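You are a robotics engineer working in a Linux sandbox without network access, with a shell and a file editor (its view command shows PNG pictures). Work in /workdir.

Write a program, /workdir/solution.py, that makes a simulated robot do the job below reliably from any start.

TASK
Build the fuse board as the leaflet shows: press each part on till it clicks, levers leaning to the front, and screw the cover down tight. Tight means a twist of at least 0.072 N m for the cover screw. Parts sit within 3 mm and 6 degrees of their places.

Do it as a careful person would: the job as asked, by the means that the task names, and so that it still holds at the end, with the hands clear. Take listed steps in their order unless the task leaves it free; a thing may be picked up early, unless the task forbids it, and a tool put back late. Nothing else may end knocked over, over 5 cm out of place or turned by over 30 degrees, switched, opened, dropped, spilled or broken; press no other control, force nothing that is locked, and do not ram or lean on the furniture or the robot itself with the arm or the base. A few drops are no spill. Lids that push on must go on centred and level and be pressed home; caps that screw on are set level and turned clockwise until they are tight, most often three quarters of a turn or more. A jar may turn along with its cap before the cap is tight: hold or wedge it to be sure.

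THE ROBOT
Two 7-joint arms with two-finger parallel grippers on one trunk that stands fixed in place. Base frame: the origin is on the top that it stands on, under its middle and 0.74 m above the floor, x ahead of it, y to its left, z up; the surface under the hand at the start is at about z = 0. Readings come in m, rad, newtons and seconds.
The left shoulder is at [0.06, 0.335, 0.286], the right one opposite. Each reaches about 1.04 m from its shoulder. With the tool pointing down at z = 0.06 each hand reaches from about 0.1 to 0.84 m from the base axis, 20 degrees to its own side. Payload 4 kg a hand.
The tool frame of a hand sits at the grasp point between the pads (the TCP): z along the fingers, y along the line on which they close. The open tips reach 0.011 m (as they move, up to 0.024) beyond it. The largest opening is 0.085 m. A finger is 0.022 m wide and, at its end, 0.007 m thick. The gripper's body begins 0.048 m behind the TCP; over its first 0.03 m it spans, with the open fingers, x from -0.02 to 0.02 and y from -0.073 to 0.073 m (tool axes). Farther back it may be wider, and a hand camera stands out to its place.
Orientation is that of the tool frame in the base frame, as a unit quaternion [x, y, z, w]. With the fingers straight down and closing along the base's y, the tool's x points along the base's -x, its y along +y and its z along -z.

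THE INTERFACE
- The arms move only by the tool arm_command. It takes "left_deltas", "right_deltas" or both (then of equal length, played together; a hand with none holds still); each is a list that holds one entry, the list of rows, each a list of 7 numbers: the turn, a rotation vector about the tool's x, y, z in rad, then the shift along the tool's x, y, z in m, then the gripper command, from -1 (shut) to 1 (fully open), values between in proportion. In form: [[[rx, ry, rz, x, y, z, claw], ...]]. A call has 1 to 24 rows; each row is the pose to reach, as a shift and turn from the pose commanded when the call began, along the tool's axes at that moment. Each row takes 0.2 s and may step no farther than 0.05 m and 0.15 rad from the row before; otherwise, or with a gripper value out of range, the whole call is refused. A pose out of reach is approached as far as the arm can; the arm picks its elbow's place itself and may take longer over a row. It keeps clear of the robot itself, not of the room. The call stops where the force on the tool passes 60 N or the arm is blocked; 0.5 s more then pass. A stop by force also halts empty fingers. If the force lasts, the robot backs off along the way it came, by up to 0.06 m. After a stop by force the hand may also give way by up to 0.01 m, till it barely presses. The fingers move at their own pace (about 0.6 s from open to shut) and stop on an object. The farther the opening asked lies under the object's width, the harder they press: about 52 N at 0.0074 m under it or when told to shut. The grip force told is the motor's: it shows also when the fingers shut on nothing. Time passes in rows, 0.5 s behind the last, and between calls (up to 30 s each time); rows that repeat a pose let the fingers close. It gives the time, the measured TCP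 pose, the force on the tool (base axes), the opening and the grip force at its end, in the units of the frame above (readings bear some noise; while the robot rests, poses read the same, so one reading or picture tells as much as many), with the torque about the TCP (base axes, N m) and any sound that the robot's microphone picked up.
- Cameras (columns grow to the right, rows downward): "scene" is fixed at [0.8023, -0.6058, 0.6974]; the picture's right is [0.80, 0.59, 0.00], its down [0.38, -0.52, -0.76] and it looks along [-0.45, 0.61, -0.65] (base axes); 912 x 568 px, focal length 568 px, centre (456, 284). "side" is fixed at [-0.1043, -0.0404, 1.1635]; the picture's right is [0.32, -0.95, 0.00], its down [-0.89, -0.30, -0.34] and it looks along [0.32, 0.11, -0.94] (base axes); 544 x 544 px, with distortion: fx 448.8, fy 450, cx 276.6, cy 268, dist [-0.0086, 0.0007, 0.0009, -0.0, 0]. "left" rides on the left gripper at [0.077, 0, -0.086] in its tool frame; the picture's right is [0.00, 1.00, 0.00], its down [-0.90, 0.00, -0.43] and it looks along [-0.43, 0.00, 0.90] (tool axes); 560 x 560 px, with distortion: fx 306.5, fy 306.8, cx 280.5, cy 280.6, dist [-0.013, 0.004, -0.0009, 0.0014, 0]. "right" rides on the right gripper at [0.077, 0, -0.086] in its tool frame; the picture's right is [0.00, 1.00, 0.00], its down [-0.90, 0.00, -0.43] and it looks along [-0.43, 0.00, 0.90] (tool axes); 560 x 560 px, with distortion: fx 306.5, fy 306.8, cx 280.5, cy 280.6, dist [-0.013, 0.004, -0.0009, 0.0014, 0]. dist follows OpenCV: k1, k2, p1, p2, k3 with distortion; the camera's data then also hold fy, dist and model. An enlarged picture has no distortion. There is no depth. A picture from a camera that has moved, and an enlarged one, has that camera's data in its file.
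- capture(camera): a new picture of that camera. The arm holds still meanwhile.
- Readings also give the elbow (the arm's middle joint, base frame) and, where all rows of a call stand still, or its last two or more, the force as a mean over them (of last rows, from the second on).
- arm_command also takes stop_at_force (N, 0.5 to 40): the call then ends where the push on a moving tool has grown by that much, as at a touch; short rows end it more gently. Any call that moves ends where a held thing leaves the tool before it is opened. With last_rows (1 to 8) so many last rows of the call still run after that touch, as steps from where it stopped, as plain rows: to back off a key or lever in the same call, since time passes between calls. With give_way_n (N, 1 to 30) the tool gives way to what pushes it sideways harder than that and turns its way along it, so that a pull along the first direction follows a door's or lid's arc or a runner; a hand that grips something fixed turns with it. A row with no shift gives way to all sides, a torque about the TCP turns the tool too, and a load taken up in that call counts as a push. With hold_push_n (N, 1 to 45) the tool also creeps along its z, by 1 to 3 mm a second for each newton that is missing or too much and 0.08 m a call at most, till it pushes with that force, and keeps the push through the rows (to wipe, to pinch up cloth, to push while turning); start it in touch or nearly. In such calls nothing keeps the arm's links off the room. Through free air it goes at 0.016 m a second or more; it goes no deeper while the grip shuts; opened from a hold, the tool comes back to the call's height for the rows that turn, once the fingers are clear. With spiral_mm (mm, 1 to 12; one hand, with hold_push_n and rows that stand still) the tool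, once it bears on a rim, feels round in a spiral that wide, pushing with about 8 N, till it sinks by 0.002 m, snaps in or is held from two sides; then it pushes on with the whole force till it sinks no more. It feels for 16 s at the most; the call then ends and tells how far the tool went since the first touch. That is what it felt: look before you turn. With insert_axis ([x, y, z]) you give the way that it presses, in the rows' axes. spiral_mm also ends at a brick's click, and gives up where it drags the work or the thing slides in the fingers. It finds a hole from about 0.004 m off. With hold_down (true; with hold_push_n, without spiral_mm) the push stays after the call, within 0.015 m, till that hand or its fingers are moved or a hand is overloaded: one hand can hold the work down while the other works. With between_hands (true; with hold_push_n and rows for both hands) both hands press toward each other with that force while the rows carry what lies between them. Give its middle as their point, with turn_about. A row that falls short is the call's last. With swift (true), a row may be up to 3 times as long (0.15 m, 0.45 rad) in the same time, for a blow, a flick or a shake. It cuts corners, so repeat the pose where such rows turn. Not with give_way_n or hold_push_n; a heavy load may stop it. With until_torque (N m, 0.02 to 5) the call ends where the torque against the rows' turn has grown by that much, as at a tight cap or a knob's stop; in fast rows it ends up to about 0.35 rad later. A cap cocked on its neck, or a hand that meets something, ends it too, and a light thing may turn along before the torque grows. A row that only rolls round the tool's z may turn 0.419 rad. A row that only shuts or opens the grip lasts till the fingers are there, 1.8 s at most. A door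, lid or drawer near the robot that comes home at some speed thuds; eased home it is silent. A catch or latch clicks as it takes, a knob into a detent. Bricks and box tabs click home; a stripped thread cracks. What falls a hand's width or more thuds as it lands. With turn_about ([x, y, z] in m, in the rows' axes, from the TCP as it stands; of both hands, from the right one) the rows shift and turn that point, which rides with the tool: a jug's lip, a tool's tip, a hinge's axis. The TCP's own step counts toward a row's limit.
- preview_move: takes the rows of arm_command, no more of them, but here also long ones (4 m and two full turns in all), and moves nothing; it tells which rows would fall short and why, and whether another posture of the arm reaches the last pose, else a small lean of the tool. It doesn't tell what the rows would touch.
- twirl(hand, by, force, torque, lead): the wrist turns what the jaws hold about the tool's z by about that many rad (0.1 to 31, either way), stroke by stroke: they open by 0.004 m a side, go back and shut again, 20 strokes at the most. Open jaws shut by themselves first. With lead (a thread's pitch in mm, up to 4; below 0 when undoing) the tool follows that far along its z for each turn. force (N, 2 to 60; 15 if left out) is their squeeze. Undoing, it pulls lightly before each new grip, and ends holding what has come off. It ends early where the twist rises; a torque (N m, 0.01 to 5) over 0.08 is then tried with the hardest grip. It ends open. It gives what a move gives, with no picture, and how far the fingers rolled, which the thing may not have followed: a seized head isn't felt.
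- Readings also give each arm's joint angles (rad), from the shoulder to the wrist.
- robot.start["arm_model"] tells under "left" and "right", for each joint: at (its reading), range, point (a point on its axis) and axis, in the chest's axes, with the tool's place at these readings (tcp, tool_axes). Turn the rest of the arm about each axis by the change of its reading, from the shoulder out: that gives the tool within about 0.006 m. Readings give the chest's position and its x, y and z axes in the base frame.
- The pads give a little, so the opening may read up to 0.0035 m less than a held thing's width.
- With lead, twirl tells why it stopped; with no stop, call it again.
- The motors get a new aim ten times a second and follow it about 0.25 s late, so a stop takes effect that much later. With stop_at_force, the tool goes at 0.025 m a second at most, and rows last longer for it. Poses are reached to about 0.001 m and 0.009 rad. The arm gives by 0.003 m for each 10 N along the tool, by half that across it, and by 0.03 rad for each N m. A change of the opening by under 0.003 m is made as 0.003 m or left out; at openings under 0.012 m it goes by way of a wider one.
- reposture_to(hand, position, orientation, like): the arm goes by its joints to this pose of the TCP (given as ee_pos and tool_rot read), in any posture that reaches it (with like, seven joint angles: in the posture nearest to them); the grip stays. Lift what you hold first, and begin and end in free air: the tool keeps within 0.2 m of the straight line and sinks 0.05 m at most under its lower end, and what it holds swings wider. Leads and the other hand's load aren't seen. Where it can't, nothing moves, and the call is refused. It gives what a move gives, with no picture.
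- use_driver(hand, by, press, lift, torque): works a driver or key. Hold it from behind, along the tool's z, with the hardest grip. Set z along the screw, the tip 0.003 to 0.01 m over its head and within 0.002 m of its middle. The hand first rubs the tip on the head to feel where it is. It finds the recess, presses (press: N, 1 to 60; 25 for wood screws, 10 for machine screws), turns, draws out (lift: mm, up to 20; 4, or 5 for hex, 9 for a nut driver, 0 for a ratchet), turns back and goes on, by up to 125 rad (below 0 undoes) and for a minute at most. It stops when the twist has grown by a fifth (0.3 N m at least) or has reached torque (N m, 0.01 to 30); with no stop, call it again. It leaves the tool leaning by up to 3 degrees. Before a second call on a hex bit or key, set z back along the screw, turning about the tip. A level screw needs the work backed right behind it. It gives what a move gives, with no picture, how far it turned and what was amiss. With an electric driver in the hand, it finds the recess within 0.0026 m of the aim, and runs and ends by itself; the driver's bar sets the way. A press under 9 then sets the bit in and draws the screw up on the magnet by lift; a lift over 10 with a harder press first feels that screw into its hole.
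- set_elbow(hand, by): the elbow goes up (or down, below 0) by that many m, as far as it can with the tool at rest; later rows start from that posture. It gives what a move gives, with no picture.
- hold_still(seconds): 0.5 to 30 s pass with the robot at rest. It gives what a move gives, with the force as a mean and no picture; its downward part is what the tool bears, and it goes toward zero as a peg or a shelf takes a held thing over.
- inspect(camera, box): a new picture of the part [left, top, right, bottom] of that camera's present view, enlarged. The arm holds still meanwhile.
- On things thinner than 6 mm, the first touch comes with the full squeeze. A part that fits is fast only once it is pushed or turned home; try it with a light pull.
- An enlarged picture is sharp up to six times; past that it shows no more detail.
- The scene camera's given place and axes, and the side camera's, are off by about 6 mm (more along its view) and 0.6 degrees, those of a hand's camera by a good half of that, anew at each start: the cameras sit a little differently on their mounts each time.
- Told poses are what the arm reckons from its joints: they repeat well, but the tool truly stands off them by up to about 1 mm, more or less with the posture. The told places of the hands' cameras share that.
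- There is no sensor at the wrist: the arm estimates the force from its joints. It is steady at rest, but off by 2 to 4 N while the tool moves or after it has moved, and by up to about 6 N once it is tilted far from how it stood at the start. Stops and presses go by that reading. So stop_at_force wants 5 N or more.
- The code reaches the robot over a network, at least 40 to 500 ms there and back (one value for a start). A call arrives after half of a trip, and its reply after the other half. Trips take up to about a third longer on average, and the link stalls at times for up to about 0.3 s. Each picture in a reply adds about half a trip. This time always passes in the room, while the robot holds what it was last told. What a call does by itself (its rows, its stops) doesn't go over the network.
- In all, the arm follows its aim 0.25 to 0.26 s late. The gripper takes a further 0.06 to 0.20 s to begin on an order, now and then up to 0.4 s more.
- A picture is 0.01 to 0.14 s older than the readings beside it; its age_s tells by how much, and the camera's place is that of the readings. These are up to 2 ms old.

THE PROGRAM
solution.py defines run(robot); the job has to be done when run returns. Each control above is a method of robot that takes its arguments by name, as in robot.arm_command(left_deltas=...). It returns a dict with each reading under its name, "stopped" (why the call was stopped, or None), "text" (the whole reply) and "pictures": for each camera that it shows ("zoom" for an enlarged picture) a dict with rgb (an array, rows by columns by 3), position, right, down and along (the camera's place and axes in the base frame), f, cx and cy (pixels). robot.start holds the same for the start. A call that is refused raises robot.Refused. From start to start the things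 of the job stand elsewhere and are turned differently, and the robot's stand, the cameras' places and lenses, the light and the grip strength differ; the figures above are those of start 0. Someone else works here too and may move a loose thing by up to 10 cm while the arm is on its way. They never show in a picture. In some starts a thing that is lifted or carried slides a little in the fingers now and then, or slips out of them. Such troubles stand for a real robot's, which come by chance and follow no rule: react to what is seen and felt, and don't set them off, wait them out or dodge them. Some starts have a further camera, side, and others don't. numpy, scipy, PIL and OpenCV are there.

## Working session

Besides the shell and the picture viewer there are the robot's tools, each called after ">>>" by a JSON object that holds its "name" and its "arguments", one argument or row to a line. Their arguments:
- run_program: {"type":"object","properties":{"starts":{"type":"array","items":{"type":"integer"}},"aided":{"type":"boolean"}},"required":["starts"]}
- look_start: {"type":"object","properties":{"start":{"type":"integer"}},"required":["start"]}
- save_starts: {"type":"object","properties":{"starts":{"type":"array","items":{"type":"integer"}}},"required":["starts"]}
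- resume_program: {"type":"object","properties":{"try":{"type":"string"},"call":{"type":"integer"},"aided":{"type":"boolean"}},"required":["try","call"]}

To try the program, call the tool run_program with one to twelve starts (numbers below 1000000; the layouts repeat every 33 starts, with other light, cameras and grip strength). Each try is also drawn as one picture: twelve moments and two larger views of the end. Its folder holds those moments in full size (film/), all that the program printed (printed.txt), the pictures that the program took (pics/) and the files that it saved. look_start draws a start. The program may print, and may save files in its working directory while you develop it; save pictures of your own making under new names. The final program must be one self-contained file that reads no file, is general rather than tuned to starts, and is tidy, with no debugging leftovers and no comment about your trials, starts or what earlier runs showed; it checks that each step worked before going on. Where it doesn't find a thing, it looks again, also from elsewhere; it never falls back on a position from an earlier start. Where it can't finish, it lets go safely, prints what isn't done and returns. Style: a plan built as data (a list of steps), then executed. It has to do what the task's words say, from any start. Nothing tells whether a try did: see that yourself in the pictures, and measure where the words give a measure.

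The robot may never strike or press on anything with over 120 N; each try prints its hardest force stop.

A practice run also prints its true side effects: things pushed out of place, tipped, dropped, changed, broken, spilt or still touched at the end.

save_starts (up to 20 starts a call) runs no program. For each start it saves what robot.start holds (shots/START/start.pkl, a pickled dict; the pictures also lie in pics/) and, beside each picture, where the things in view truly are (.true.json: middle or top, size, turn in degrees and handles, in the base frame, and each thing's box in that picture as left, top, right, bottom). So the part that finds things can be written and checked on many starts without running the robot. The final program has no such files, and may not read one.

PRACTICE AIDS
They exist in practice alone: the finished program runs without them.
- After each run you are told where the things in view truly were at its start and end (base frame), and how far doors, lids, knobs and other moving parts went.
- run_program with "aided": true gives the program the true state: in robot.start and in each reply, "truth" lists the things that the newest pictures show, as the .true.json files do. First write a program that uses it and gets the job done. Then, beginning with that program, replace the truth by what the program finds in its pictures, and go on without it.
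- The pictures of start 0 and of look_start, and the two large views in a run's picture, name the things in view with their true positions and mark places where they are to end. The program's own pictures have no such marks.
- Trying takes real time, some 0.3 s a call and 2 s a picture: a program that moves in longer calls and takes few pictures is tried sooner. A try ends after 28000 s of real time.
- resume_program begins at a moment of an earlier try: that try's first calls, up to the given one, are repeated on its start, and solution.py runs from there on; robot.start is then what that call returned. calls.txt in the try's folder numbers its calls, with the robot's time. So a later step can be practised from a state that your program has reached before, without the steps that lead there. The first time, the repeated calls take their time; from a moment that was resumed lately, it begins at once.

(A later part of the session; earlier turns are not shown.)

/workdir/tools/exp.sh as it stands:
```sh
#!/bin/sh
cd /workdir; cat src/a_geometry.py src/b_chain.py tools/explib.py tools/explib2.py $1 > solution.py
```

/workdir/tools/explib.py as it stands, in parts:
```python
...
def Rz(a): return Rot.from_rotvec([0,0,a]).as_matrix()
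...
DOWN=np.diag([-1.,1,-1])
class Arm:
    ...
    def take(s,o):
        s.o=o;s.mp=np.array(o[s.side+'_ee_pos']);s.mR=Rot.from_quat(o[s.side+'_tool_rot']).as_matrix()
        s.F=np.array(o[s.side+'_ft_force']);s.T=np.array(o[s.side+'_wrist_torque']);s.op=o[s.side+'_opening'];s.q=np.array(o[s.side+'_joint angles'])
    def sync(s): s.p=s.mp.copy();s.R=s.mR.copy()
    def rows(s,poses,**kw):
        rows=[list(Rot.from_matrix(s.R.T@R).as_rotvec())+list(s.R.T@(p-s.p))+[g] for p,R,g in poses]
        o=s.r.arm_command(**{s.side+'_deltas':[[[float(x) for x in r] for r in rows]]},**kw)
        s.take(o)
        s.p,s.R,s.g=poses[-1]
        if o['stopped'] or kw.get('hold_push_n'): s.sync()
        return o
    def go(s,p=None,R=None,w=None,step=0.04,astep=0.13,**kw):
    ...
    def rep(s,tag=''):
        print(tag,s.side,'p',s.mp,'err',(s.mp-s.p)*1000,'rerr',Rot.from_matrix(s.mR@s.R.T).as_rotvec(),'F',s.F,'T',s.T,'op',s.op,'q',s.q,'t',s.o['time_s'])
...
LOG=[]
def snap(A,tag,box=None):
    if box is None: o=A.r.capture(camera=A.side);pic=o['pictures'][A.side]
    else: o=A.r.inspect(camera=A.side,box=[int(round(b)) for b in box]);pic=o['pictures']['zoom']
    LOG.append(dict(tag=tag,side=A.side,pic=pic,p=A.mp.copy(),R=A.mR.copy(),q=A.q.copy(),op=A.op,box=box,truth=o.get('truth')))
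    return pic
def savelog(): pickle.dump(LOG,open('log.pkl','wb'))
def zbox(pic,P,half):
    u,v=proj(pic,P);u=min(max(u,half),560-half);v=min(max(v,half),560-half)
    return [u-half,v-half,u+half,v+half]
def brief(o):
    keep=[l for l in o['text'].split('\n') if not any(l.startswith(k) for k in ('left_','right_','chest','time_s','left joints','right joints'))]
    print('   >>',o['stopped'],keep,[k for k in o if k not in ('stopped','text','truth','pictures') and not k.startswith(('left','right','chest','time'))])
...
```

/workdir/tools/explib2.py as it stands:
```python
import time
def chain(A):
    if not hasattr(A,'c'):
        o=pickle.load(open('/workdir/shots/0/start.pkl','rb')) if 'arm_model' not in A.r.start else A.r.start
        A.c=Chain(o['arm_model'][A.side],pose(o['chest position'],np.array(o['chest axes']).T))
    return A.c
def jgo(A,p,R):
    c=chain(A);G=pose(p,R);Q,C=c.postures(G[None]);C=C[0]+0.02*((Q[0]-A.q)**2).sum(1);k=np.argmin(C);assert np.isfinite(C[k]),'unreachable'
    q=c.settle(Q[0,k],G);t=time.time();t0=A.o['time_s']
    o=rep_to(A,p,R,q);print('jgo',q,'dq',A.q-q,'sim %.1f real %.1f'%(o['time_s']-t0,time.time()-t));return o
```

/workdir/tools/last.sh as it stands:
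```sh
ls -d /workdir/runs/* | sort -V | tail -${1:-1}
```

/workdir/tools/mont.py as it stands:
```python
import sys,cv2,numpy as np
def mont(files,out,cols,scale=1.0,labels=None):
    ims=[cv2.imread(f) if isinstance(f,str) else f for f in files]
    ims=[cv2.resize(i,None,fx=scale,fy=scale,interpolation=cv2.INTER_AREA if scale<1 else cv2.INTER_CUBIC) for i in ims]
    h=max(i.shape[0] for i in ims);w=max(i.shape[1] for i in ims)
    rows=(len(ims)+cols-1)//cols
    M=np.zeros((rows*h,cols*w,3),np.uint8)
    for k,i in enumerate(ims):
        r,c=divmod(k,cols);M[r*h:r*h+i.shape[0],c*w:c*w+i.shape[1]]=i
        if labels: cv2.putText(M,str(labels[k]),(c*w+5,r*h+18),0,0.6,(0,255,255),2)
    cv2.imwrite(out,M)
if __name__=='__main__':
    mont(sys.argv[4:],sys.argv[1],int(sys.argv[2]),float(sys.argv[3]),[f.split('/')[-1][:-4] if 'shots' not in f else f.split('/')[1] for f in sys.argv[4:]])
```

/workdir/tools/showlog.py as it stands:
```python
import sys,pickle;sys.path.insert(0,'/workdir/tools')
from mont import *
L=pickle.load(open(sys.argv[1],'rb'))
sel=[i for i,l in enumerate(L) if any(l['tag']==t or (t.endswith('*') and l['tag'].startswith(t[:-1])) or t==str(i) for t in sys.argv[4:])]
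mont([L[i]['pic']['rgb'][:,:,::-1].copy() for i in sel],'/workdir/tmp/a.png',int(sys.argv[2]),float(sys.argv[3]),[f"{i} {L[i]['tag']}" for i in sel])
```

View /workdir/tmp/a.png

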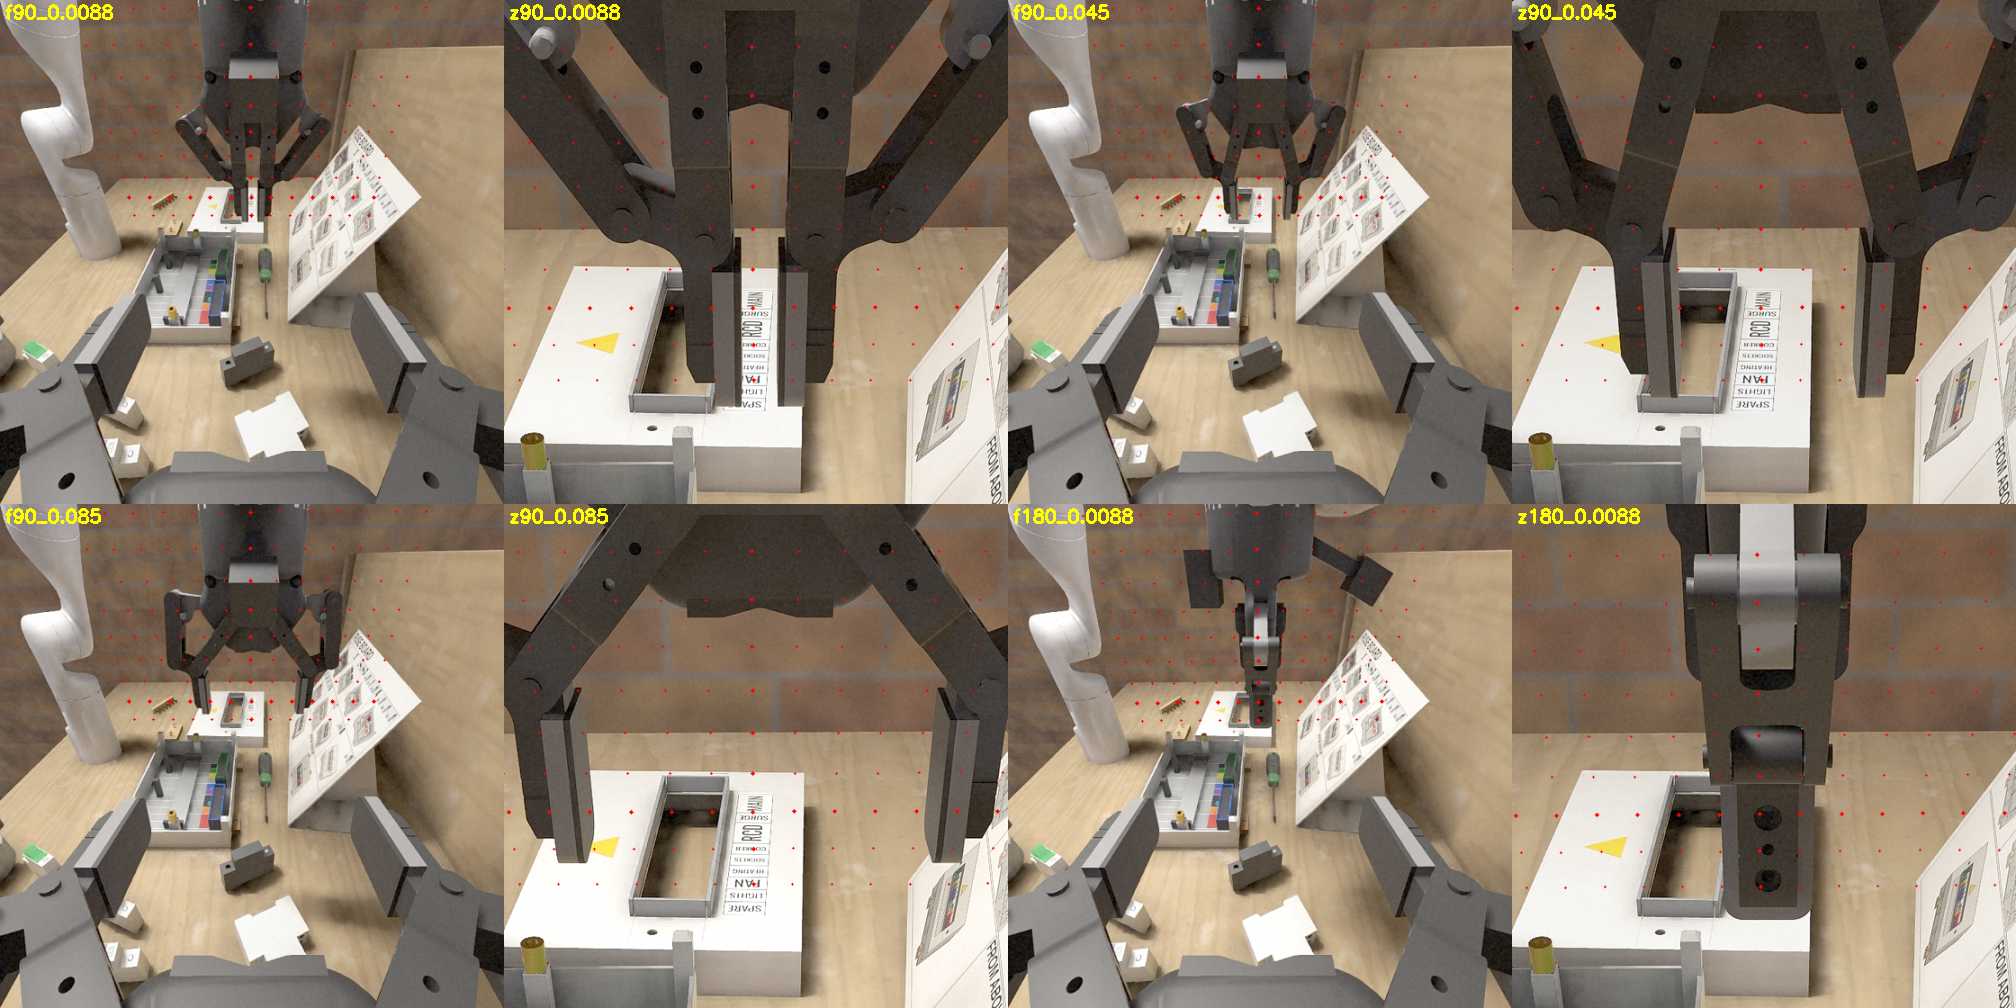

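```bash
cd /workdir
cat > tmp/e3.py <<'E'
def run(robot):
    A=Arm(robot,'left');rad=math.radians;T0=time.time()
    s=np.array([0.3146,0.0622,0.]);e=0.005
    def at(a,z):
        R=Rz(rad(269.6)+a)@DOWN;return s+[0,0,z]-R[:,0]*e,R
    G=lambda w:w/0.085*2-1
    A.go(*at(0,0.125),0.0135);A.go(*at(0,0.104));A.rep('at');pic=snap(A,'at');zb=zbox(pic,s+[0,0,0.08],40);snap(A,'atz',zb)
    A.go(*at(0,0.096),stop_at_force=5);brief(A.o);A.rep('touch');z=A.mp[2]+0.001
    A.go(*at(rad(50),z));A.rep('start')
    for k in range(24):
        t=time.time();t0=A.o['time_s']
        A.rows([(*at(rad(50),z),G(0.0065))]);g=A.o['left_gripper_force'];T1=A.T[2]
        n=12;A.rows([(*at(rad(50-100*(i+1)/n),z-0.0003*(i+1)/n),G(0.0065)) for i in range(n)],until_torque=0.12)
        st=A.o['stopped'];print(k,'grip',g,'op',A.op,'Tz',T1,A.T[2],'F',A.F,'turn',np.degrees(Rot.from_matrix(A.mR@at(0,z)[1].T).as_rotvec()[2]).round(1),st,A.o.get('heard'))
        A.rows([(A.p,A.R,G(0.0135))])
        p,R=at(rad(50),z);p0,R0=A.p,A.R;a0=Rot.from_matrix(R0@at(0,z)[1].T).as_rotvec()[2]
        A.rows([(*at(a0+(rad(50)-a0)*(i+1)/4,z),G(0.0135)) for i in range(4)]+[(p,R,G(0.0135))],swift=True)
        if k%3==0 or st or k>16: snap(A,f's{k}',zb);print('    ',A.o['stopped'],A.F,[(t['centre'],t['yaw'],t['tilt']) for t in LOG[-1]['truth'] if t['name']=='cover screw'][:1],'sim',A.o['time_s']-t0,'real',time.time()-t)
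    A.go(*at(0,0.14));snap(A,'upz',zbox(snap(A,'up'),s+[0,0,0.078],40))
    savelog();print('real',time.time()-T0)
E
tools/exp.sh tmp/e3.py
```

```text
(no output)
```

>>> {"name": "resume_program", "arguments": {
  "try": "009_start0",
  "call": 54,
  "aided": true
}}

```text
start 0: the program ran to its end; ended at 271 s after 125 calls; force stops 0; side effects: none; picture: runs/012_start0/film.png
truly, at the start (base frame, m): fuse board cover middle [0.384, 0.505, 0.025], turned 88.0 degrees; blank module middle [0.442, -0.008, 0.036], turned -65.0 degrees; green breaker middle [0.142, -0.018, 0.041], turned -115.0 degrees; yellow breaker middle [0.206, -0.271, 0.041], turned -95.0 degrees; grey breaker middle [0.24, -0.212, 0.041], turned -66.0 degrees; blue breaker middle [0.255, -0.07, 0.041], turned -110.0 degrees; purple breaker middle [0.279, -0.138, 0.041], turned -84.0 degrees; earth leakage trip middle [0.479, -0.109, 0.018], turned -103.0 degrees; surge module middle [0.431, -0.243, 0.037], turned -104.0 degrees; main isolator middle [0.451, -0.336, 0.018], turned -152.0 degrees; busbar middle [0.157, 0.599, 0.01], turned -113.0 degrees; green terminal bar middle [0.267, -0.368, 0.008], turned -2.0 degrees; blue terminal bar middle [0.016, -0.146, 0.008], turned -44.0 degrees; cover screw middle [0.225, 0.442, 0.016], turned -90.0 degrees; cover screw middle [0.225, 0.398, 0.016], turned -90.0 degrees; green screwdriver middle [0.478, 0.198, 0.015], turned -91.0 degrees
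truly, at the end (base frame, m): fuse board cover middle [0.316, 0.187, 0.065], turned -90.0 degrees; blank module middle [0.442, -0.008, 0.036], turned -65.0 degrees; green breaker middle [0.142, -0.018, 0.041], turned -115.0 degrees; yellow breaker middle [0.206, -0.271, 0.041], turned -95.0 degrees; grey breaker middle [0.24, -0.212, 0.041], turned -66.0 degrees; blue breaker middle [0.255, -0.07, 0.041], turned -110.0 degrees; purple breaker middle [0.279, -0.138, 0.041], turned -84.0 degrees; earth leakage trip middle [0.479, -0.109, 0.018], turned -103.0 degrees; surge module middle [0.431, -0.243, 0.037], turned -104.0 degrees; main isolator middle [0.451, -0.336, 0.018], turned -152.0 degrees; busbar middle [0.157, 0.599, 0.01], turned -113.0 degrees; green terminal bar middle [0.267, -0.368, 0.008], turned -2.0 degrees; blue terminal bar middle [0.016, -0.146, 0.008], turned -44.0 degrees; cover screw middle [0.315, 0.062, 0.071], turned -179.0 degrees; green screwdriver middle [0.478, 0.198, 0.015], turned -91.0 degrees; leaflet middle [0.635, 0.287, 0.133], turned -97.0 degrees
left hand): the torque grew by the amount asked; the commanded pose is now the measured one None
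     None [-0.3 -0.3  0.7] [([0.315, 0.062, 0.073], -69.0, 0)] sim 6.0 real 7.308403491973877
13 grip 37.8 op 0.0092 Tz 0.03 0.02 F [-0.5  0.3 -0.5] turn 4.9 stopped in row 6 (left hand): the torque grew by the amount asked; the commanded pose is now the measured one None
     None [-0.7 -0.3  0.2] [([0.315, 0.062, 0.073], -114.0, 0)] sim 7.599999999999994 real 8.895715713500977
14 grip 35.7 op 0.0088 Tz 0.12 0.13 F [-1.7 -2.9  1.5] turn -49.9 None None
15 grip 37.1 op 0.0088 Tz 0.15 0.17 F [-2.6 -2.   3.4] turn -50.0 None None
     None [-1.1  0.4  1.2] [([0.315, 0.062, 0.072], 48.0, 0)] sim 8.5 real 15.753448247909546
16 grip 35.5 op 0.0092 Tz 0.12 0.12 F [ 0.3  0.  -1. ] turn 22.0 stopped in row 4 (left hand): the torque grew by the amount asked; the commanded pose is now the measured one None
     None [-0.5  0.4 -0.6] [([0.315, 0.062, 0.072], 19.0, 0)] sim 6.599999999999994 real 11.15177321434021
17 grip 37.3 op 0.0088 Tz 0.04 0.1 F [ 0.   0.5 -0.4] turn 37.6 stopped in row 3 (left hand): the torque grew by the amount asked; the commanded pose is now the measured one None
     None [-0.8  0.   0. ] [([0.315, 0.062, 0.072], 8.0, 0)] sim 5.900000000000006 real 8.278338193893433
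18 grip 34.1 op 0.0088 Tz 0.16 0.2 F [-2.2 -2.9  0.7] turn -50.1 None None
     None [-0.6 -0.8 -0.1] [([0.315, 0.062, 0.072], -90.0, 0)] sim 8.899999999999977 real 13.71575379371643
19 grip 33.4 op 0.0088 Tz 0.21 0.15 F [-2.5 -1.   1.5] turn -50.3 None None
     None [-0.1  1.3 -0.1] [([0.315, 0.062, 0.072], 168.0, 0)] sim 9.0 real 15.30932068824768
20 grip 34.5 op 0.0088 Tz 0.15 0.14 F [-1.5 -0.4  0.5] turn -50.3 None None
     None [-0.9  0.2  0.5] [([0.315, 0.062, 0.072], 66.0, 0)] sim 9.5 real 14.94004774093628
21 grip 34.7 op 0.0088 Tz 0.09 0.21 F [ 0.9 -0.3  1. ] turn 2.5 stopped in row 7 (left hand): the torque grew by the amount asked; the commanded pose is now the measured one None
     None [-0.6 -0.8  0.1] [([0.315, 0.062, 0.071], 19.0, 0)] sim 7.700000000000017 real 12.644726276397705
22 grip 34.2 op 0.0088 Tz 0.18 0.12 F [-2.4 -1.7  1.1] turn -50.2 None None
     None [-0.9  0.1  0.5] [([0.315, 0.062, 0.071], -80.0, 0)] sim 8.799999999999983 real 14.980669975280762
23 grip 34.6 op 0.0088 Tz 0.15 0.18 F [-3.5 -0.6  4.6] turn -50.1 None None
     None [-0.9 -0.5  0.3] [([0.315, 0.062, 0.071], -179.0, 0)] sim 9.600000000000023 real 16.021063327789307
real 299.0173900127411
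```

```bash
cd /workdir; d=$(tools/last.sh); head -24 $d/printed.txt | cut -c1-200; python tools/showlog.py $d/log.pkl 7 0.5 '*'; tail -3 $d/calls.txt
```

```text
at left p [0.3143 0.057  0.1041] err [-0.2651 -0.2001  0.1   ] rerr [ 0.      0.     -0.0001] F [-0.8  0.3  1.3] T [-0.03 -0.16  0.03] op 0.0136 q [ 0.89   0.45   0.099  2.046 -0.072  0.649 -2.307] t 
STOP stopped in row 1 (left hand): the force on the tool changed by as much as was asked; the commanded pose now lies on the row's line, as far along as the tool got
   >> stopped in row 1 (left hand): the force on the tool changed by as much as was asked; the commanded pose now lies on the row's line, as far along as the tool got ["stopped in row 1 (left hand): t
touch left p [0.3147 0.0565 0.0996] err [0. 0. 0.] rerr [0. 0. 0.] F [ 0.3 -0.2  2.9] T [0.06 0.04 0.18] op 0.0136 q [ 0.89   0.461  0.099  2.051 -0.075  0.634 -2.306] t 77.3
start left p [0.3182 0.0589 0.1007] err [-0.2077 -0.0594  0.1   ] rerr [0.0033 0.0031 0.0009] F [ 0.4 -0.3  0.3] T [0.1  0.06 0.09] op 0.0136 q [ 1.15   0.487  0.468  2.053 -0.342  0.681 -2.897] t 79.
0 grip 36.2 op 0.0088 Tz 0.08 0.14 F [-0.4  0.3  0.6] turn 34.6 stopped in row 3 (left hand): the torque grew by the amount asked; the commanded pose is now the measured one None
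     None [-0.6  0.2  1.2] [([0.315, 0.062, 0.074], -133.0, 0)] sim 5.799999999999997 real 8.882535696029663
1 grip 34.7 op 0.0088 Tz 0.11 0.1 F [ 1.4 -4.4  0.8] turn -50.0 None None
2 grip 38.1 op 0.0088 Tz 0.05 0.04 F [-0.4 -1.   1.2] turn 22.4 stopped in row 4 (left hand): the torque grew by the amount asked; the commanded pose is now the measured one None
     None [ 0.   0.  -0.1] [([0.315, 0.062, 0.074], 100.0, 0)] sim 6.099999999999994 real 8.563551425933838
3 grip 34.7 op 0.0088 Tz 0.04 0.13 F [-0.7  0.1  0.4] turn 31.2 stopped in row 3 (left hand): the torque grew by the amount asked; the commanded pose is now the measured one None
     None [ 0.  -1.1  1.2] [([0.315, 0.062, 0.074], 82.0, 0)] sim 6.400000000000006 real 8.606176137924194
4 grip 34.0 op 0.0088 Tz 0.21 0.12 F [-0.3 -3.2  1.4] turn -50.2 None None
5 grip 37.7 op 0.0088 Tz 0.07 0.15 F [-0.8  0.5 -0.1] turn 24.5 stopped in row 5 (left hand): the torque grew by the amount asked; the commanded pose is now the measured one None
     None [-1.3 -1.4 -0.5] [([0.315, 0.062, 0.074], -43.0, 0)] sim 6.099999999999994 real 10.024757623672485
6 grip 34.6 op 0.0092 Tz 0.12 0.12 F [-2.  -2.5  1.9] turn -50.1 None None
     None [-0.5 -0.2  1.5] [([0.315, 0.062, 0.073], -142.0, 0)] sim 9.500000000000014 real 16.556747436523438
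7 grip 37.5 op 0.0088 Tz 0.1 0.07 F [-0.7 -0.3  1.2] turn 27.5 stopped in row 4 (left hand): the torque grew by the amount asked; the commanded pose is now the measured one None
     None [ 0.2 -0.1  0.3] [([0.315, 0.062, 0.073], -165.0, 0)] sim 6.399999999999977 real 9.879977703094482
8 grip 37.1 op 0.0088 Tz 0.16 0.19 F [-2.1 -2.   0.6] turn -50.2 None None
9 grip 34.9 op 0.0088 Tz 0.1 0.11 F [ 0.1 -1.   0.5] turn 14.4 stopped in row 5 (left hand): the torque grew by the amount asked; the commanded pose is now the measured one None
     None [-0.5 -0.3  0.1] [([0.315, 0.062, 0.073], 57.0, 0)] sim 6.700000000000017 real 9.196758270263672
10 grip 38.0 op 0.0088 Tz 0.05 0.08 F [ 0.2 -1.2  0.2] turn -29.6 stopped in row 11 (left hand): the torque grew by the amount asked; the commanded pose is now the measured one None
     None [-0.6 -0.1  0.5] [([0.315, 0.062, 0.073], -18.0, 0)] sim 9.799999999999983 real 13.397785186767578
177 269.9 s arm_command
178 270.2 s capture
179 270.6 s inspect
```

View /workdir/tmp/a.png

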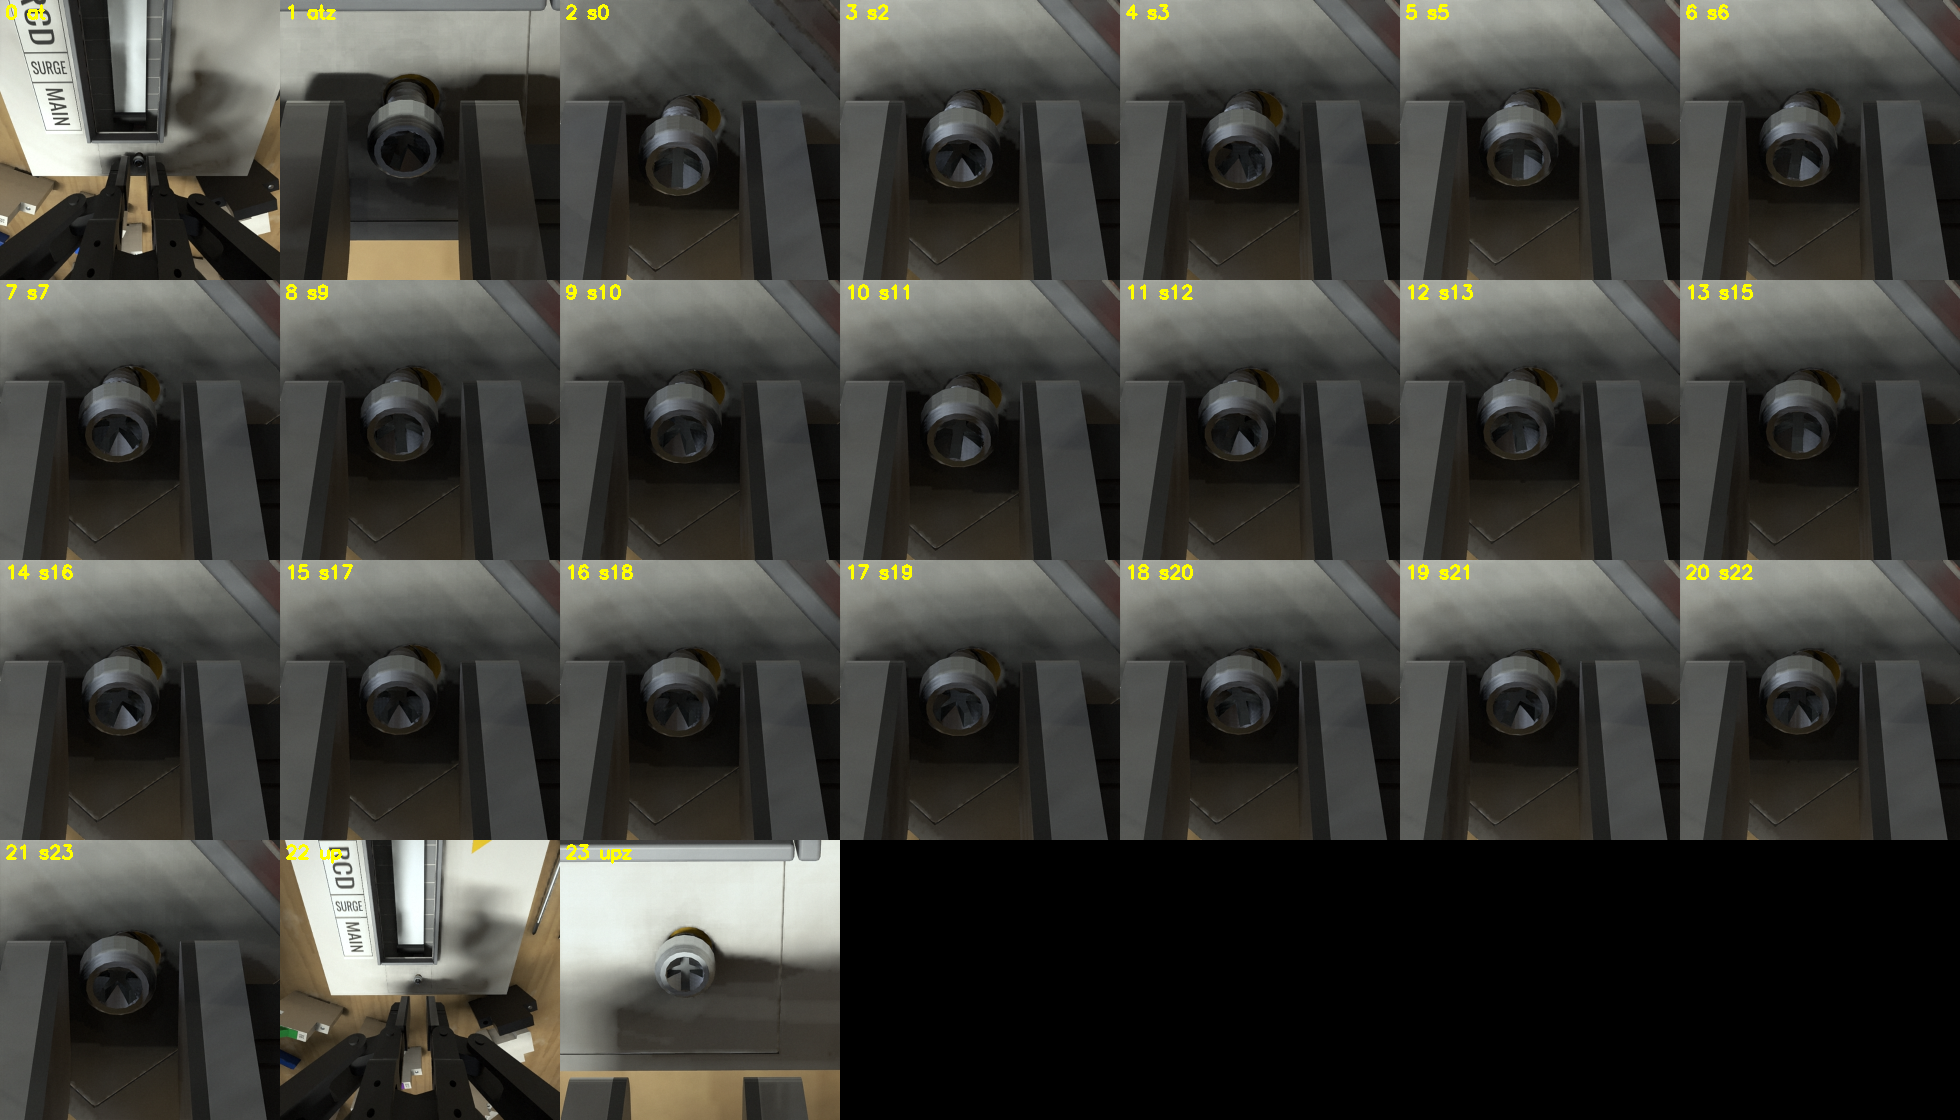

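```bash
cd /workdir; cat > tmp/e3.py <<'E'
def run(robot):
    A=Arm(robot,'left');rad=math.radians;T0=time.time()
    s=np.array([0.3146,0.0622,0.]);e=0.005
    def at(a,z):
        R=Rz(rad(269.6)+a)@DOWN;return s+[0,0,z]-R[:,0]*e,R
    G=lambda w:w/0.085*2-1
    scr=lambda:[(t['centre'][2],t['yaw']) for t in A.o['truth'] if t['name']=='cover screw'][:1]
    z=0.1006;A.g=G(0.0135)
    A.go(*at(rad(50),z));A.rep('start');pic=snap(A,'at');zb=zbox(pic,s+[0,0,0.08],40)
    for k in range(16):
        t=time.time();t0=A.o['time_s'];w=0.0075 if k<11 else 0.0065 if k<13 else 0
        A.rows([(*at(rad(50),z),G(w))]+[(*at(rad(50-25*i),z-0.0003),G(w)) for i in (1,2,3,4,4)],swift=True)
        print(k,'grip',A.o['left_gripper_force'],'op',A.op,'T',A.T,'F',A.F,'turn',np.degrees(Rot.from_matrix(A.mR@at(0,z)[1].T).as_rotvec()[2]).round(1),A.o['stopped'],A.o.get('heard'),scr())
        A.rows([(A.p,A.R,G(0.0135))]+[(*at(rad(-50+25*i),z),G(0.0135)) for i in (1,2,3,4,4)],swift=True)
        print('    ',A.o['stopped'],A.T,A.F,scr(),'sim %.1f real %.1f'%(A.o['time_s']-t0,time.time()-t))
        if k>4 and k%2: snap(A,f's{k}',zb);print(LOG[-1]['truth'] and [(t['centre'][2],t['yaw']) for t in LOG[-1]['truth'] if t['name']=='cover screw'][:1])
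    A.go(*at(0,0.14));snap(A,'upz',zbox(snap(A,'up'),s+[0,0,0.078],40))
    savelog();print('real',time.time()-T0)
E
tools/exp.sh tmp/e3.py; tail -6 runs/012_start0/calls.txt
```

```text
174 264.7 s arm_command
175 267.3 s arm_command
176 267.6 s inspect
177 269.9 s arm_command
178 270.2 s capture
179 270.6 s inspect
```

>>> {"name": "resume_program", "arguments": {
  "try": "012_start0",
  "call": 176,
  "aided": true
}}

```text
start 0: the program ran to its end; ended at 361 s after 43 calls; force stops 0; side effects: none; picture: runs/013_start0/film.png
truly, at the start (base frame, m): fuse board cover middle [0.384, 0.505, 0.025], turned 88.0 degrees; blank module middle [0.442, -0.008, 0.036], turned -65.0 degrees; green breaker middle [0.142, -0.018, 0.041], turned -115.0 degrees; yellow breaker middle [0.206, -0.271, 0.041], turned -95.0 degrees; grey breaker middle [0.24, -0.212, 0.041], turned -66.0 degrees; blue breaker middle [0.255, -0.07, 0.041], turned -110.0 degrees; purple breaker middle [0.279, -0.138, 0.041], turned -84.0 degrees; earth leakage trip middle [0.479, -0.109, 0.018], turned -103.0 degrees; surge module middle [0.431, -0.243, 0.037], turned -104.0 degrees; main isolator middle [0.451, -0.336, 0.018], turned -152.0 degrees; busbar middle [0.157, 0.599, 0.01], turned -113.0 degrees; green terminal bar middle [0.267, -0.368, 0.008], turned -2.0 degrees; blue terminal bar middle [0.016, -0.146, 0.008], turned -44.0 degrees; cover screw middle [0.225, 0.442, 0.016], turned -90.0 degrees; cover screw middle [0.225, 0.398, 0.016], turned -90.0 degrees; green screwdriver middle [0.478, 0.198, 0.015], turned -91.0 degrees
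truly, at the end (base frame, m): fuse board cover middle [0.316, 0.187, 0.065], turned -90.0 degrees; blank module middle [0.442, -0.008, 0.036], turned -65.0 degrees; green breaker middle [0.142, -0.018, 0.041], turned -115.0 degrees; yellow breaker middle [0.206, -0.271, 0.041], turned -95.0 degrees; grey breaker middle [0.24, -0.212, 0.041], turned -66.0 degrees; blue breaker middle [0.255, -0.07, 0.041], turned -110.0 degrees; purple breaker middle [0.279, -0.138, 0.041], turned -84.0 degrees; earth leakage trip middle [0.479, -0.109, 0.018], turned -103.0 degrees; surge module middle [0.431, -0.243, 0.037], turned -104.0 degrees; main isolator middle [0.451, -0.336, 0.018], turned -152.0 degrees; busbar middle [0.157, 0.599, 0.01], turned -113.0 degrees; green terminal bar middle [0.267, -0.368, 0.008], turned -2.0 degrees; blue terminal bar middle [0.016, -0.146, 0.008], turned -44.0 degrees; cover screw middle [0.315, 0.062, 0.07], turned -135.0 degrees; green screwdriver middle [0.478, 0.198, 0.015], turned -91.0 degrees; leaflet middle [0.635, 0.287, 0.133], turned -97.0 degrees
] turn -50.2 None None [(0.07, 62.0)]
     None [0.02 0.01 0.11] [ 0.  -0.5  1.2] [(0.07, 62.0)] sim 5.7 real 6.9
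5 grip 32.7 op 0.0088 T [0.28 0.24 0.14] F [-1.3 -3.3  0.2] turn -50.4 None None [(0.07, -24.0)]
     None [0.02 0.08 0.1 ] [0.1 0.3 1. ] [(0.07, -24.0)] sim 5.2 real 6.9
[(0.07, -24.0)]
6 grip 33.5 op 0.0088 T [0.12 0.   0.07] F [-1.9 -2.7  0.6] turn -50.4 None None [(0.07, -113.0)]
     None [-0.11 -0.25  0.12] [-0.9  0.8  0.8] [(0.07, -113.0)] sim 5.4 real 6.0
7 grip 8.2 op 0.0088 T [0.22 0.21 0.11] F [ 2.  -2.7  0. ] turn -50.1 stopped in row 6 (left hand): the held thing left the tool; the commanded pose is now the measured one None [(0.07, -130.0)]
     None [-0.02 -0.04  0.31] [0.  0.2 1.3] [(0.07, -130.0)] sim 5.4 real 6.9
[(0.07, -130.0)]
8 grip 33.2 op 0.0088 T [0.04 0.07 0.15] F [ 3.7 -0.6 -0.2] turn -50.2 None None [(0.07, -130.0)]
     None [-0.12  0.02  0.13] [-0.8  0.   0.7] [(0.07, -130.0)] sim 5.5 real 6.2
9 grip 51.9 op 0.0088 T [ 0.04  0.01 -0.02] F [ 3.2 -0.4 -0.2] turn -50.2 None None [(0.07, -130.0)]
     None [ 0.04 -0.1   0.23] [-0.6 -0.3  0.7] [(0.07, -130.0)] sim 5.7 real 6.9
[(0.07, -130.0)]
10 grip 3.5 op 0.0088 T [ 0.02 -0.01  0.04] F [ 0.2 -0.4  0.6] turn -50.2 stopped in row 6 (left hand): the held thing left the tool; the commanded pose is now the measured one None [(0.07, -130.0)]
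     None [ 0.11 -0.05  0.11] [-0.8 -0.9  1.4] [(0.07, -130.0)] sim 6.6 real 8.3
11 grip 35.2 op 0.0088 T [0.14 0.06 0.25] F [ 4.2 -1.2  0. ] turn -50.4 None None [(0.07, -131.0)]
     None [0.06 0.03 0.13] [-0.1 -0.1  1. ] [(0.07, -131.0)] sim 5.5 real 6.3
[(0.07, -131.0)]
12 grip 0.2 op 0.0059 T [0.18 0.05 0.1 ] F [ 1.  -0.5  1.5] turn -13.6 stopped in row 4 (left hand): the held thing left the tool; the commanded pose is now the measured one None [(0.07, -131.0)]
     None [0.2  0.06 0.06] [-0.1 -1.   1.9] [(0.07, -131.0)] sim 5.3 real 4.4
13 grip 51.4 op 0.0088 T [ 0.25 -0.02  0.22] F [ 4.  -1.1  0.7] turn -50.3 None None [(0.07, -134.0)]
     None [0.03 0.12 0.1 ] [ 0.7 -0.1  0.7] [(0.07, -134.0)] sim 5.4 real 6.0
[(0.07, -134.0)]
14 grip 51.6 op 0.0088 T [ 0.16 -0.05  0.23] F [ 3.4 -0.5  0. ] turn -50.2 None None [(0.07, -135.0)]
     None [ 0.09 -0.26  0.14] [-1.5 -0.4  0.3] [(0.07, -135.0)] sim 5.6 real 6.4
15 grip 51.7 op 0.0088 T [ 0.18 -0.07  0.31] F [ 3.8 -2.6 -0.2] turn -49.8 None None [(0.07, -135.0)]
     None [ 0.11 -0.18  0.07] [-1.2 -0.9  0. ] [(0.07, -135.0)] sim 5.3 real 6.0
[(0.07, -135.0)]
real 112.04643177986145
```

```bash
cd /workdir; d=$(tools/last.sh); head -14 $d/printed.txt | cut -c1-200
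```

```text
start left p [0.3182 0.0594 0.1005] err [-0.2077  0.4406 -0.1   ] rerr [-0.0082  0.0009 -0.0017] F [-1.2 -0.1  0. ] T [-0.03 -0.21  0.15] op 0.0132 q [ 1.653  1.332  1.847  2.077 -1.232  1.693 -1.958]
0 grip 7.6 op 0.0088 T [0.04 0.1  0.14] F [-2.2 -1.9 -2.5] turn -50.4 None None [(0.071, 89.0)]
     None [ 0.05 -0.11  0.14] [-0.8 -0.1  0.6] [(0.071, 89.0)] sim 5.7 real 6.6
1 grip 35.2 op 0.0088 T [-0.1   0.1   0.16] F [-3.4 -1.7  2.1] turn -50.3 None None [(0.071, -13.0)]
     None [-0.01 -0.13  0.15] [-1.1 -0.5  1.2] [(0.071, -13.0)] sim 5.6 real 6.2
2 grip 7.3 op 0.0088 T [-0.03  0.23  0.26] F [-1.2 -1.7 -0.5] turn -50.1 None None [(0.07, -112.0)]
     None [-0.06  0.15  0.13] [0.8 0.2 0.5] [(0.07, -112.0)] sim 5.0 real 5.5
3 grip 8.9 op 0.0088 T [0.25 0.2  0.12] F [-0.6 -3.7 -2.5] turn -50.4 None None [(0.07, 157.0)]
     None [ 0.1  -0.03  0.16] [-0.3 -0.5  0.7] [(0.07, 157.0)] sim 5.6 real 6.8
4 grip 31.7 op 0.0088 T [0.14 0.1  0.14] F [-3.6 -4.4 -0.3] turn -50.2 None None [(0.07, 62.0)]
     None [0.02 0.01 0.11] [ 0.  -0.5  1.2] [(0.07, 62.0)] sim 5.7 real 6.9
5 grip 32.7 op 0.0088 T [0.28 0.24 0.14] F [-1.3 -3.3  0.2] turn -50.4 None None [(0.07, -24.0)]
     None [0.02 0.08 0.1 ] [0.1 0.3 1. ] [(0.07, -24.0)] sim 5.2 real 6.9
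[(0.07, -24.0)]
```

```bash
cd /workdir; cat > tmp/e3.py <<'E'
def run(robot):
    A=Arm(robot,'left');rad=math.radians;T0=time.time()
    s=np.array([0.3146,0.0622,0.])
    def at(a,z,e=0):
        R=Rz(rad(89.6)+a)@DOWN;return s+[0,0,z]-R[:,0]*e,R
    G=lambda w:w/0.085*2-1
    scr=lambda:[(t['centre'][2],t['yaw']) for t in A.o['truth'] if t['name']=='cover screw'][:1]
    z=0.1004;A.g=G(0.0135)
    jgo(A,*at(0,0.16));A.go(*at(0,0.11));A.go(*at(0,z));pic=snap(A,'at');zb=zbox(pic,s+[0,0,0.08],40);snap(A,'at',zb)
    for k,(n,sw) in enumerate(((8,40),(8,40),(4,40),(4,16),(4,8),(12,24))):
        A.go(*at(rad(sw/2),z));A.rows([(A.p,A.R,-1)]);T0=A.T.copy()
        A.rows([(*at(rad(sw/2-sw*(i+1)/n),z),-1) for i in range(n)]);T1=A.T.copy();F=A.F
        A.rows([(A.p,A.R,-1)]);T2=A.T.copy()
        A.rows([(A.p,A.R,G(0.0135))]);print(k,n,sw,'Tz closed',T0[2],'end',T1[2],'later',T2[2],'open',A.T[2],F,A.F,scr())
    for tq in (0.1,0.2):
        A.go(*at(rad(17),z),0.0135)
        o=robot.twirl(hand='left',by=0.6,force=50,torque=tq,lead=0.8);A.take(o);A.sync();A.g=G(A.op);brief(o);A.rep('twirl');print(scr())
    savelog()
E
tools/exp.sh tmp/e3.py; tail -2 runs/013_start0/calls.txt
```

```text
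218 360.2 s capture
219 360.6 s inspect
```

>>> {"name": "resume_program", "arguments": {
  "try": "013_start0",
  "call": 219,
  "aided": true
}}

```text
start 0: the program ran to its end; ended at 437 s after 39 calls; force stops 0; side effects: none; picture: runs/014_start0/film.png
truly, at the start (base frame, m): fuse board cover middle [0.384, 0.505, 0.025], turned 88.0 degrees; blank module middle [0.442, -0.008, 0.036], turned -65.0 degrees; green breaker middle [0.142, -0.018, 0.041], turned -115.0 degrees; yellow breaker middle [0.206, -0.271, 0.041], turned -95.0 degrees; grey breaker middle [0.24, -0.212, 0.041], turned -66.0 degrees; blue breaker middle [0.255, -0.07, 0.041], turned -110.0 degrees; purple breaker middle [0.279, -0.138, 0.041], turned -84.0 degrees; earth leakage trip middle [0.479, -0.109, 0.018], turned -103.0 degrees; surge module middle [0.431, -0.243, 0.037], turned -104.0 degrees; main isolator middle [0.451, -0.336, 0.018], turned -152.0 degrees; busbar middle [0.157, 0.599, 0.01], turned -113.0 degrees; green terminal bar middle [0.267, -0.368, 0.008], turned -2.0 degrees; blue terminal bar middle [0.016, -0.146, 0.008], turned -44.0 degrees; cover screw middle [0.225, 0.442, 0.016], turned -90.0 degrees; cover screw middle [0.225, 0.398, 0.016], turned -90.0 degrees; green screwdriver middle [0.478, 0.198, 0.015], turned -91.0 degrees
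truly, at the end (base frame, m): fuse board cover middle [0.316, 0.187, 0.065], turned -90.0 degrees; blank module middle [0.442, -0.008, 0.036], turned -65.0 degrees; green breaker middle [0.142, -0.018, 0.041], turned -115.0 degrees; yellow breaker middle [0.206, -0.271, 0.041], turned -95.0 degrees; grey breaker middle [0.24, -0.212, 0.041], turned -66.0 degrees; blue breaker middle [0.255, -0.07, 0.041], turned -110.0 degrees; purple breaker middle [0.279, -0.138, 0.041], turned -84.0 degrees; earth leakage trip middle [0.479, -0.109, 0.018], turned -103.0 degrees; surge module middle [0.431, -0.243, 0.037], turned -104.0 degrees; main isolator middle [0.451, -0.336, 0.018], turned -152.0 degrees; busbar middle [0.157, 0.599, 0.01], turned -113.0 degrees; green terminal bar middle [0.267, -0.368, 0.008], turned -2.0 degrees; blue terminal bar middle [0.016, -0.146, 0.008], turned -44.0 degrees; cover screw middle [0.315, 0.062, 0.07], turned -142.0 degrees; green screwdriver middle [0.478, 0.198, 0.015], turned -91.0 degrees; leaflet middle [0.635, 0.287, 0.133], turned -97.0 degrees
jgo [ 0.8073  0.336   0.0005  1.9815 -0.0003  0.8242  0.7712] dq [ 0.0307  0.001   0.0375 -0.0045 -0.0157  0.0068  0.0158] sim 8.0 real 5.7
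0 8 40 Tz closed 0.16 end 0.23 later 0.2 open 0.11 [-0.5 -1.2  1.3] [ 0.  -0.7  1. ] [(0.07, -135.0)]
1 8 40 Tz closed 0.15 end 0.23 later 0.17 open 0.07 [ 0.2 -0.8 -0.4] [-0.4  0.5  0.9] [(0.07, -135.0)]
2 4 40 Tz closed 0.06 end -0.03 later -0.02 open 0.15 [ 0.2 -0.4  6.7] [ 0.4 -0.8 -0.1] [(0.07, -142.0)]
3 4 16 Tz closed 0.13 end 0.22 later 0.16 open 0.19 [ 0.1  0.6 -0.1] [ 0.   0.3 -0.1] [(0.07, -142.0)]
4 4 8 Tz closed 0.08 end 0.23 later 0.14 open 0.09 [-1.  -0.6  0.8] [-0.4 -0.4  0.7] [(0.07, -142.0)]
5 12 24 Tz closed 0.21 end 0.18 later 0.14 open 0.13 [-0.5 -0.7  1. ] [-0.3 -0.6  0.6] [(0.07, -142.0)]
   >> the twist at the wrist rose to the torque asked for ['fingers rolled: 0.035', 'strokes: 2', 'stopped: the twist at the wrist rose to the torque asked for'] ['fingers rolled', 'strokes']
twirl left p [0.3143 0.0625 0.1004] err [0. 0. 0.] rerr [0. 0. 0.] F [0.9 0.9 1.1] T [-0.11  0.06  0.21] op 0.0143 q [ 0.815  0.452  0.012  2.061 -0.009  0.627  0.648] t 429.6
[(0.07, -142.0)]
   >> None ['fingers rolled: 0.593', 'strokes: 1'] ['fingers rolled', 'strokes']
twirl left p [0.3149 0.0621 0.1002] err [0. 0. 0.] rerr [0. 0. 0.] F [0.4 0.9 0.7] T [-0.2   0.16  0.22] op 0.0143 q [ 0.634  0.471 -0.234  2.049  0.182  0.641  0.892] t 437.1
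[(0.07, -142.0)]
```

```bash
cd /workdir; cat > tmp/e3.py <<'E'
def run(robot):
    A=Arm(robot,'left');rad=math.radians;T0=time.time()
    s=np.array([0.3146,0.0622,0.])
    def at(a,z,e=0):
        R=Rz(rad(89.6)+a)@DOWN;return s+[0,0,z]-R[:,0]*e,R
    G=lambda w:w/0.085*2-1
    scr=lambda:[(t['centre'][2],t['yaw']) for t in A.o['truth'] if t['name']=='cover screw'][:1]
    z=0.1004;A.g=G(0.0135)
    for mode in ('x','z','x2'):
        A.go(*at(0,z+0.005),0.0135);A.go(*at(0,z));A.go(A.p);A.rows([(A.p,A.R,-1)]);print('closed',A.F,A.o['left_gripper_force'])
        for k in range(5):
            A.go(A.p+([0,0,0.004] if mode=='z' else A.R[:,0]*(0.002 if mode=='x' else -0.003)));print(mode,k,'F',A.F,'err',(A.mp-A.p)*1000,A.op,scr())
            if A.o['stopped']:break
        A.go(w=0.0135)
    savelog()
E
tools/exp.sh tmp/e3.py; tail -1 runs/014_start0/calls.txt
```

```text
258 437.1 s twirl
```

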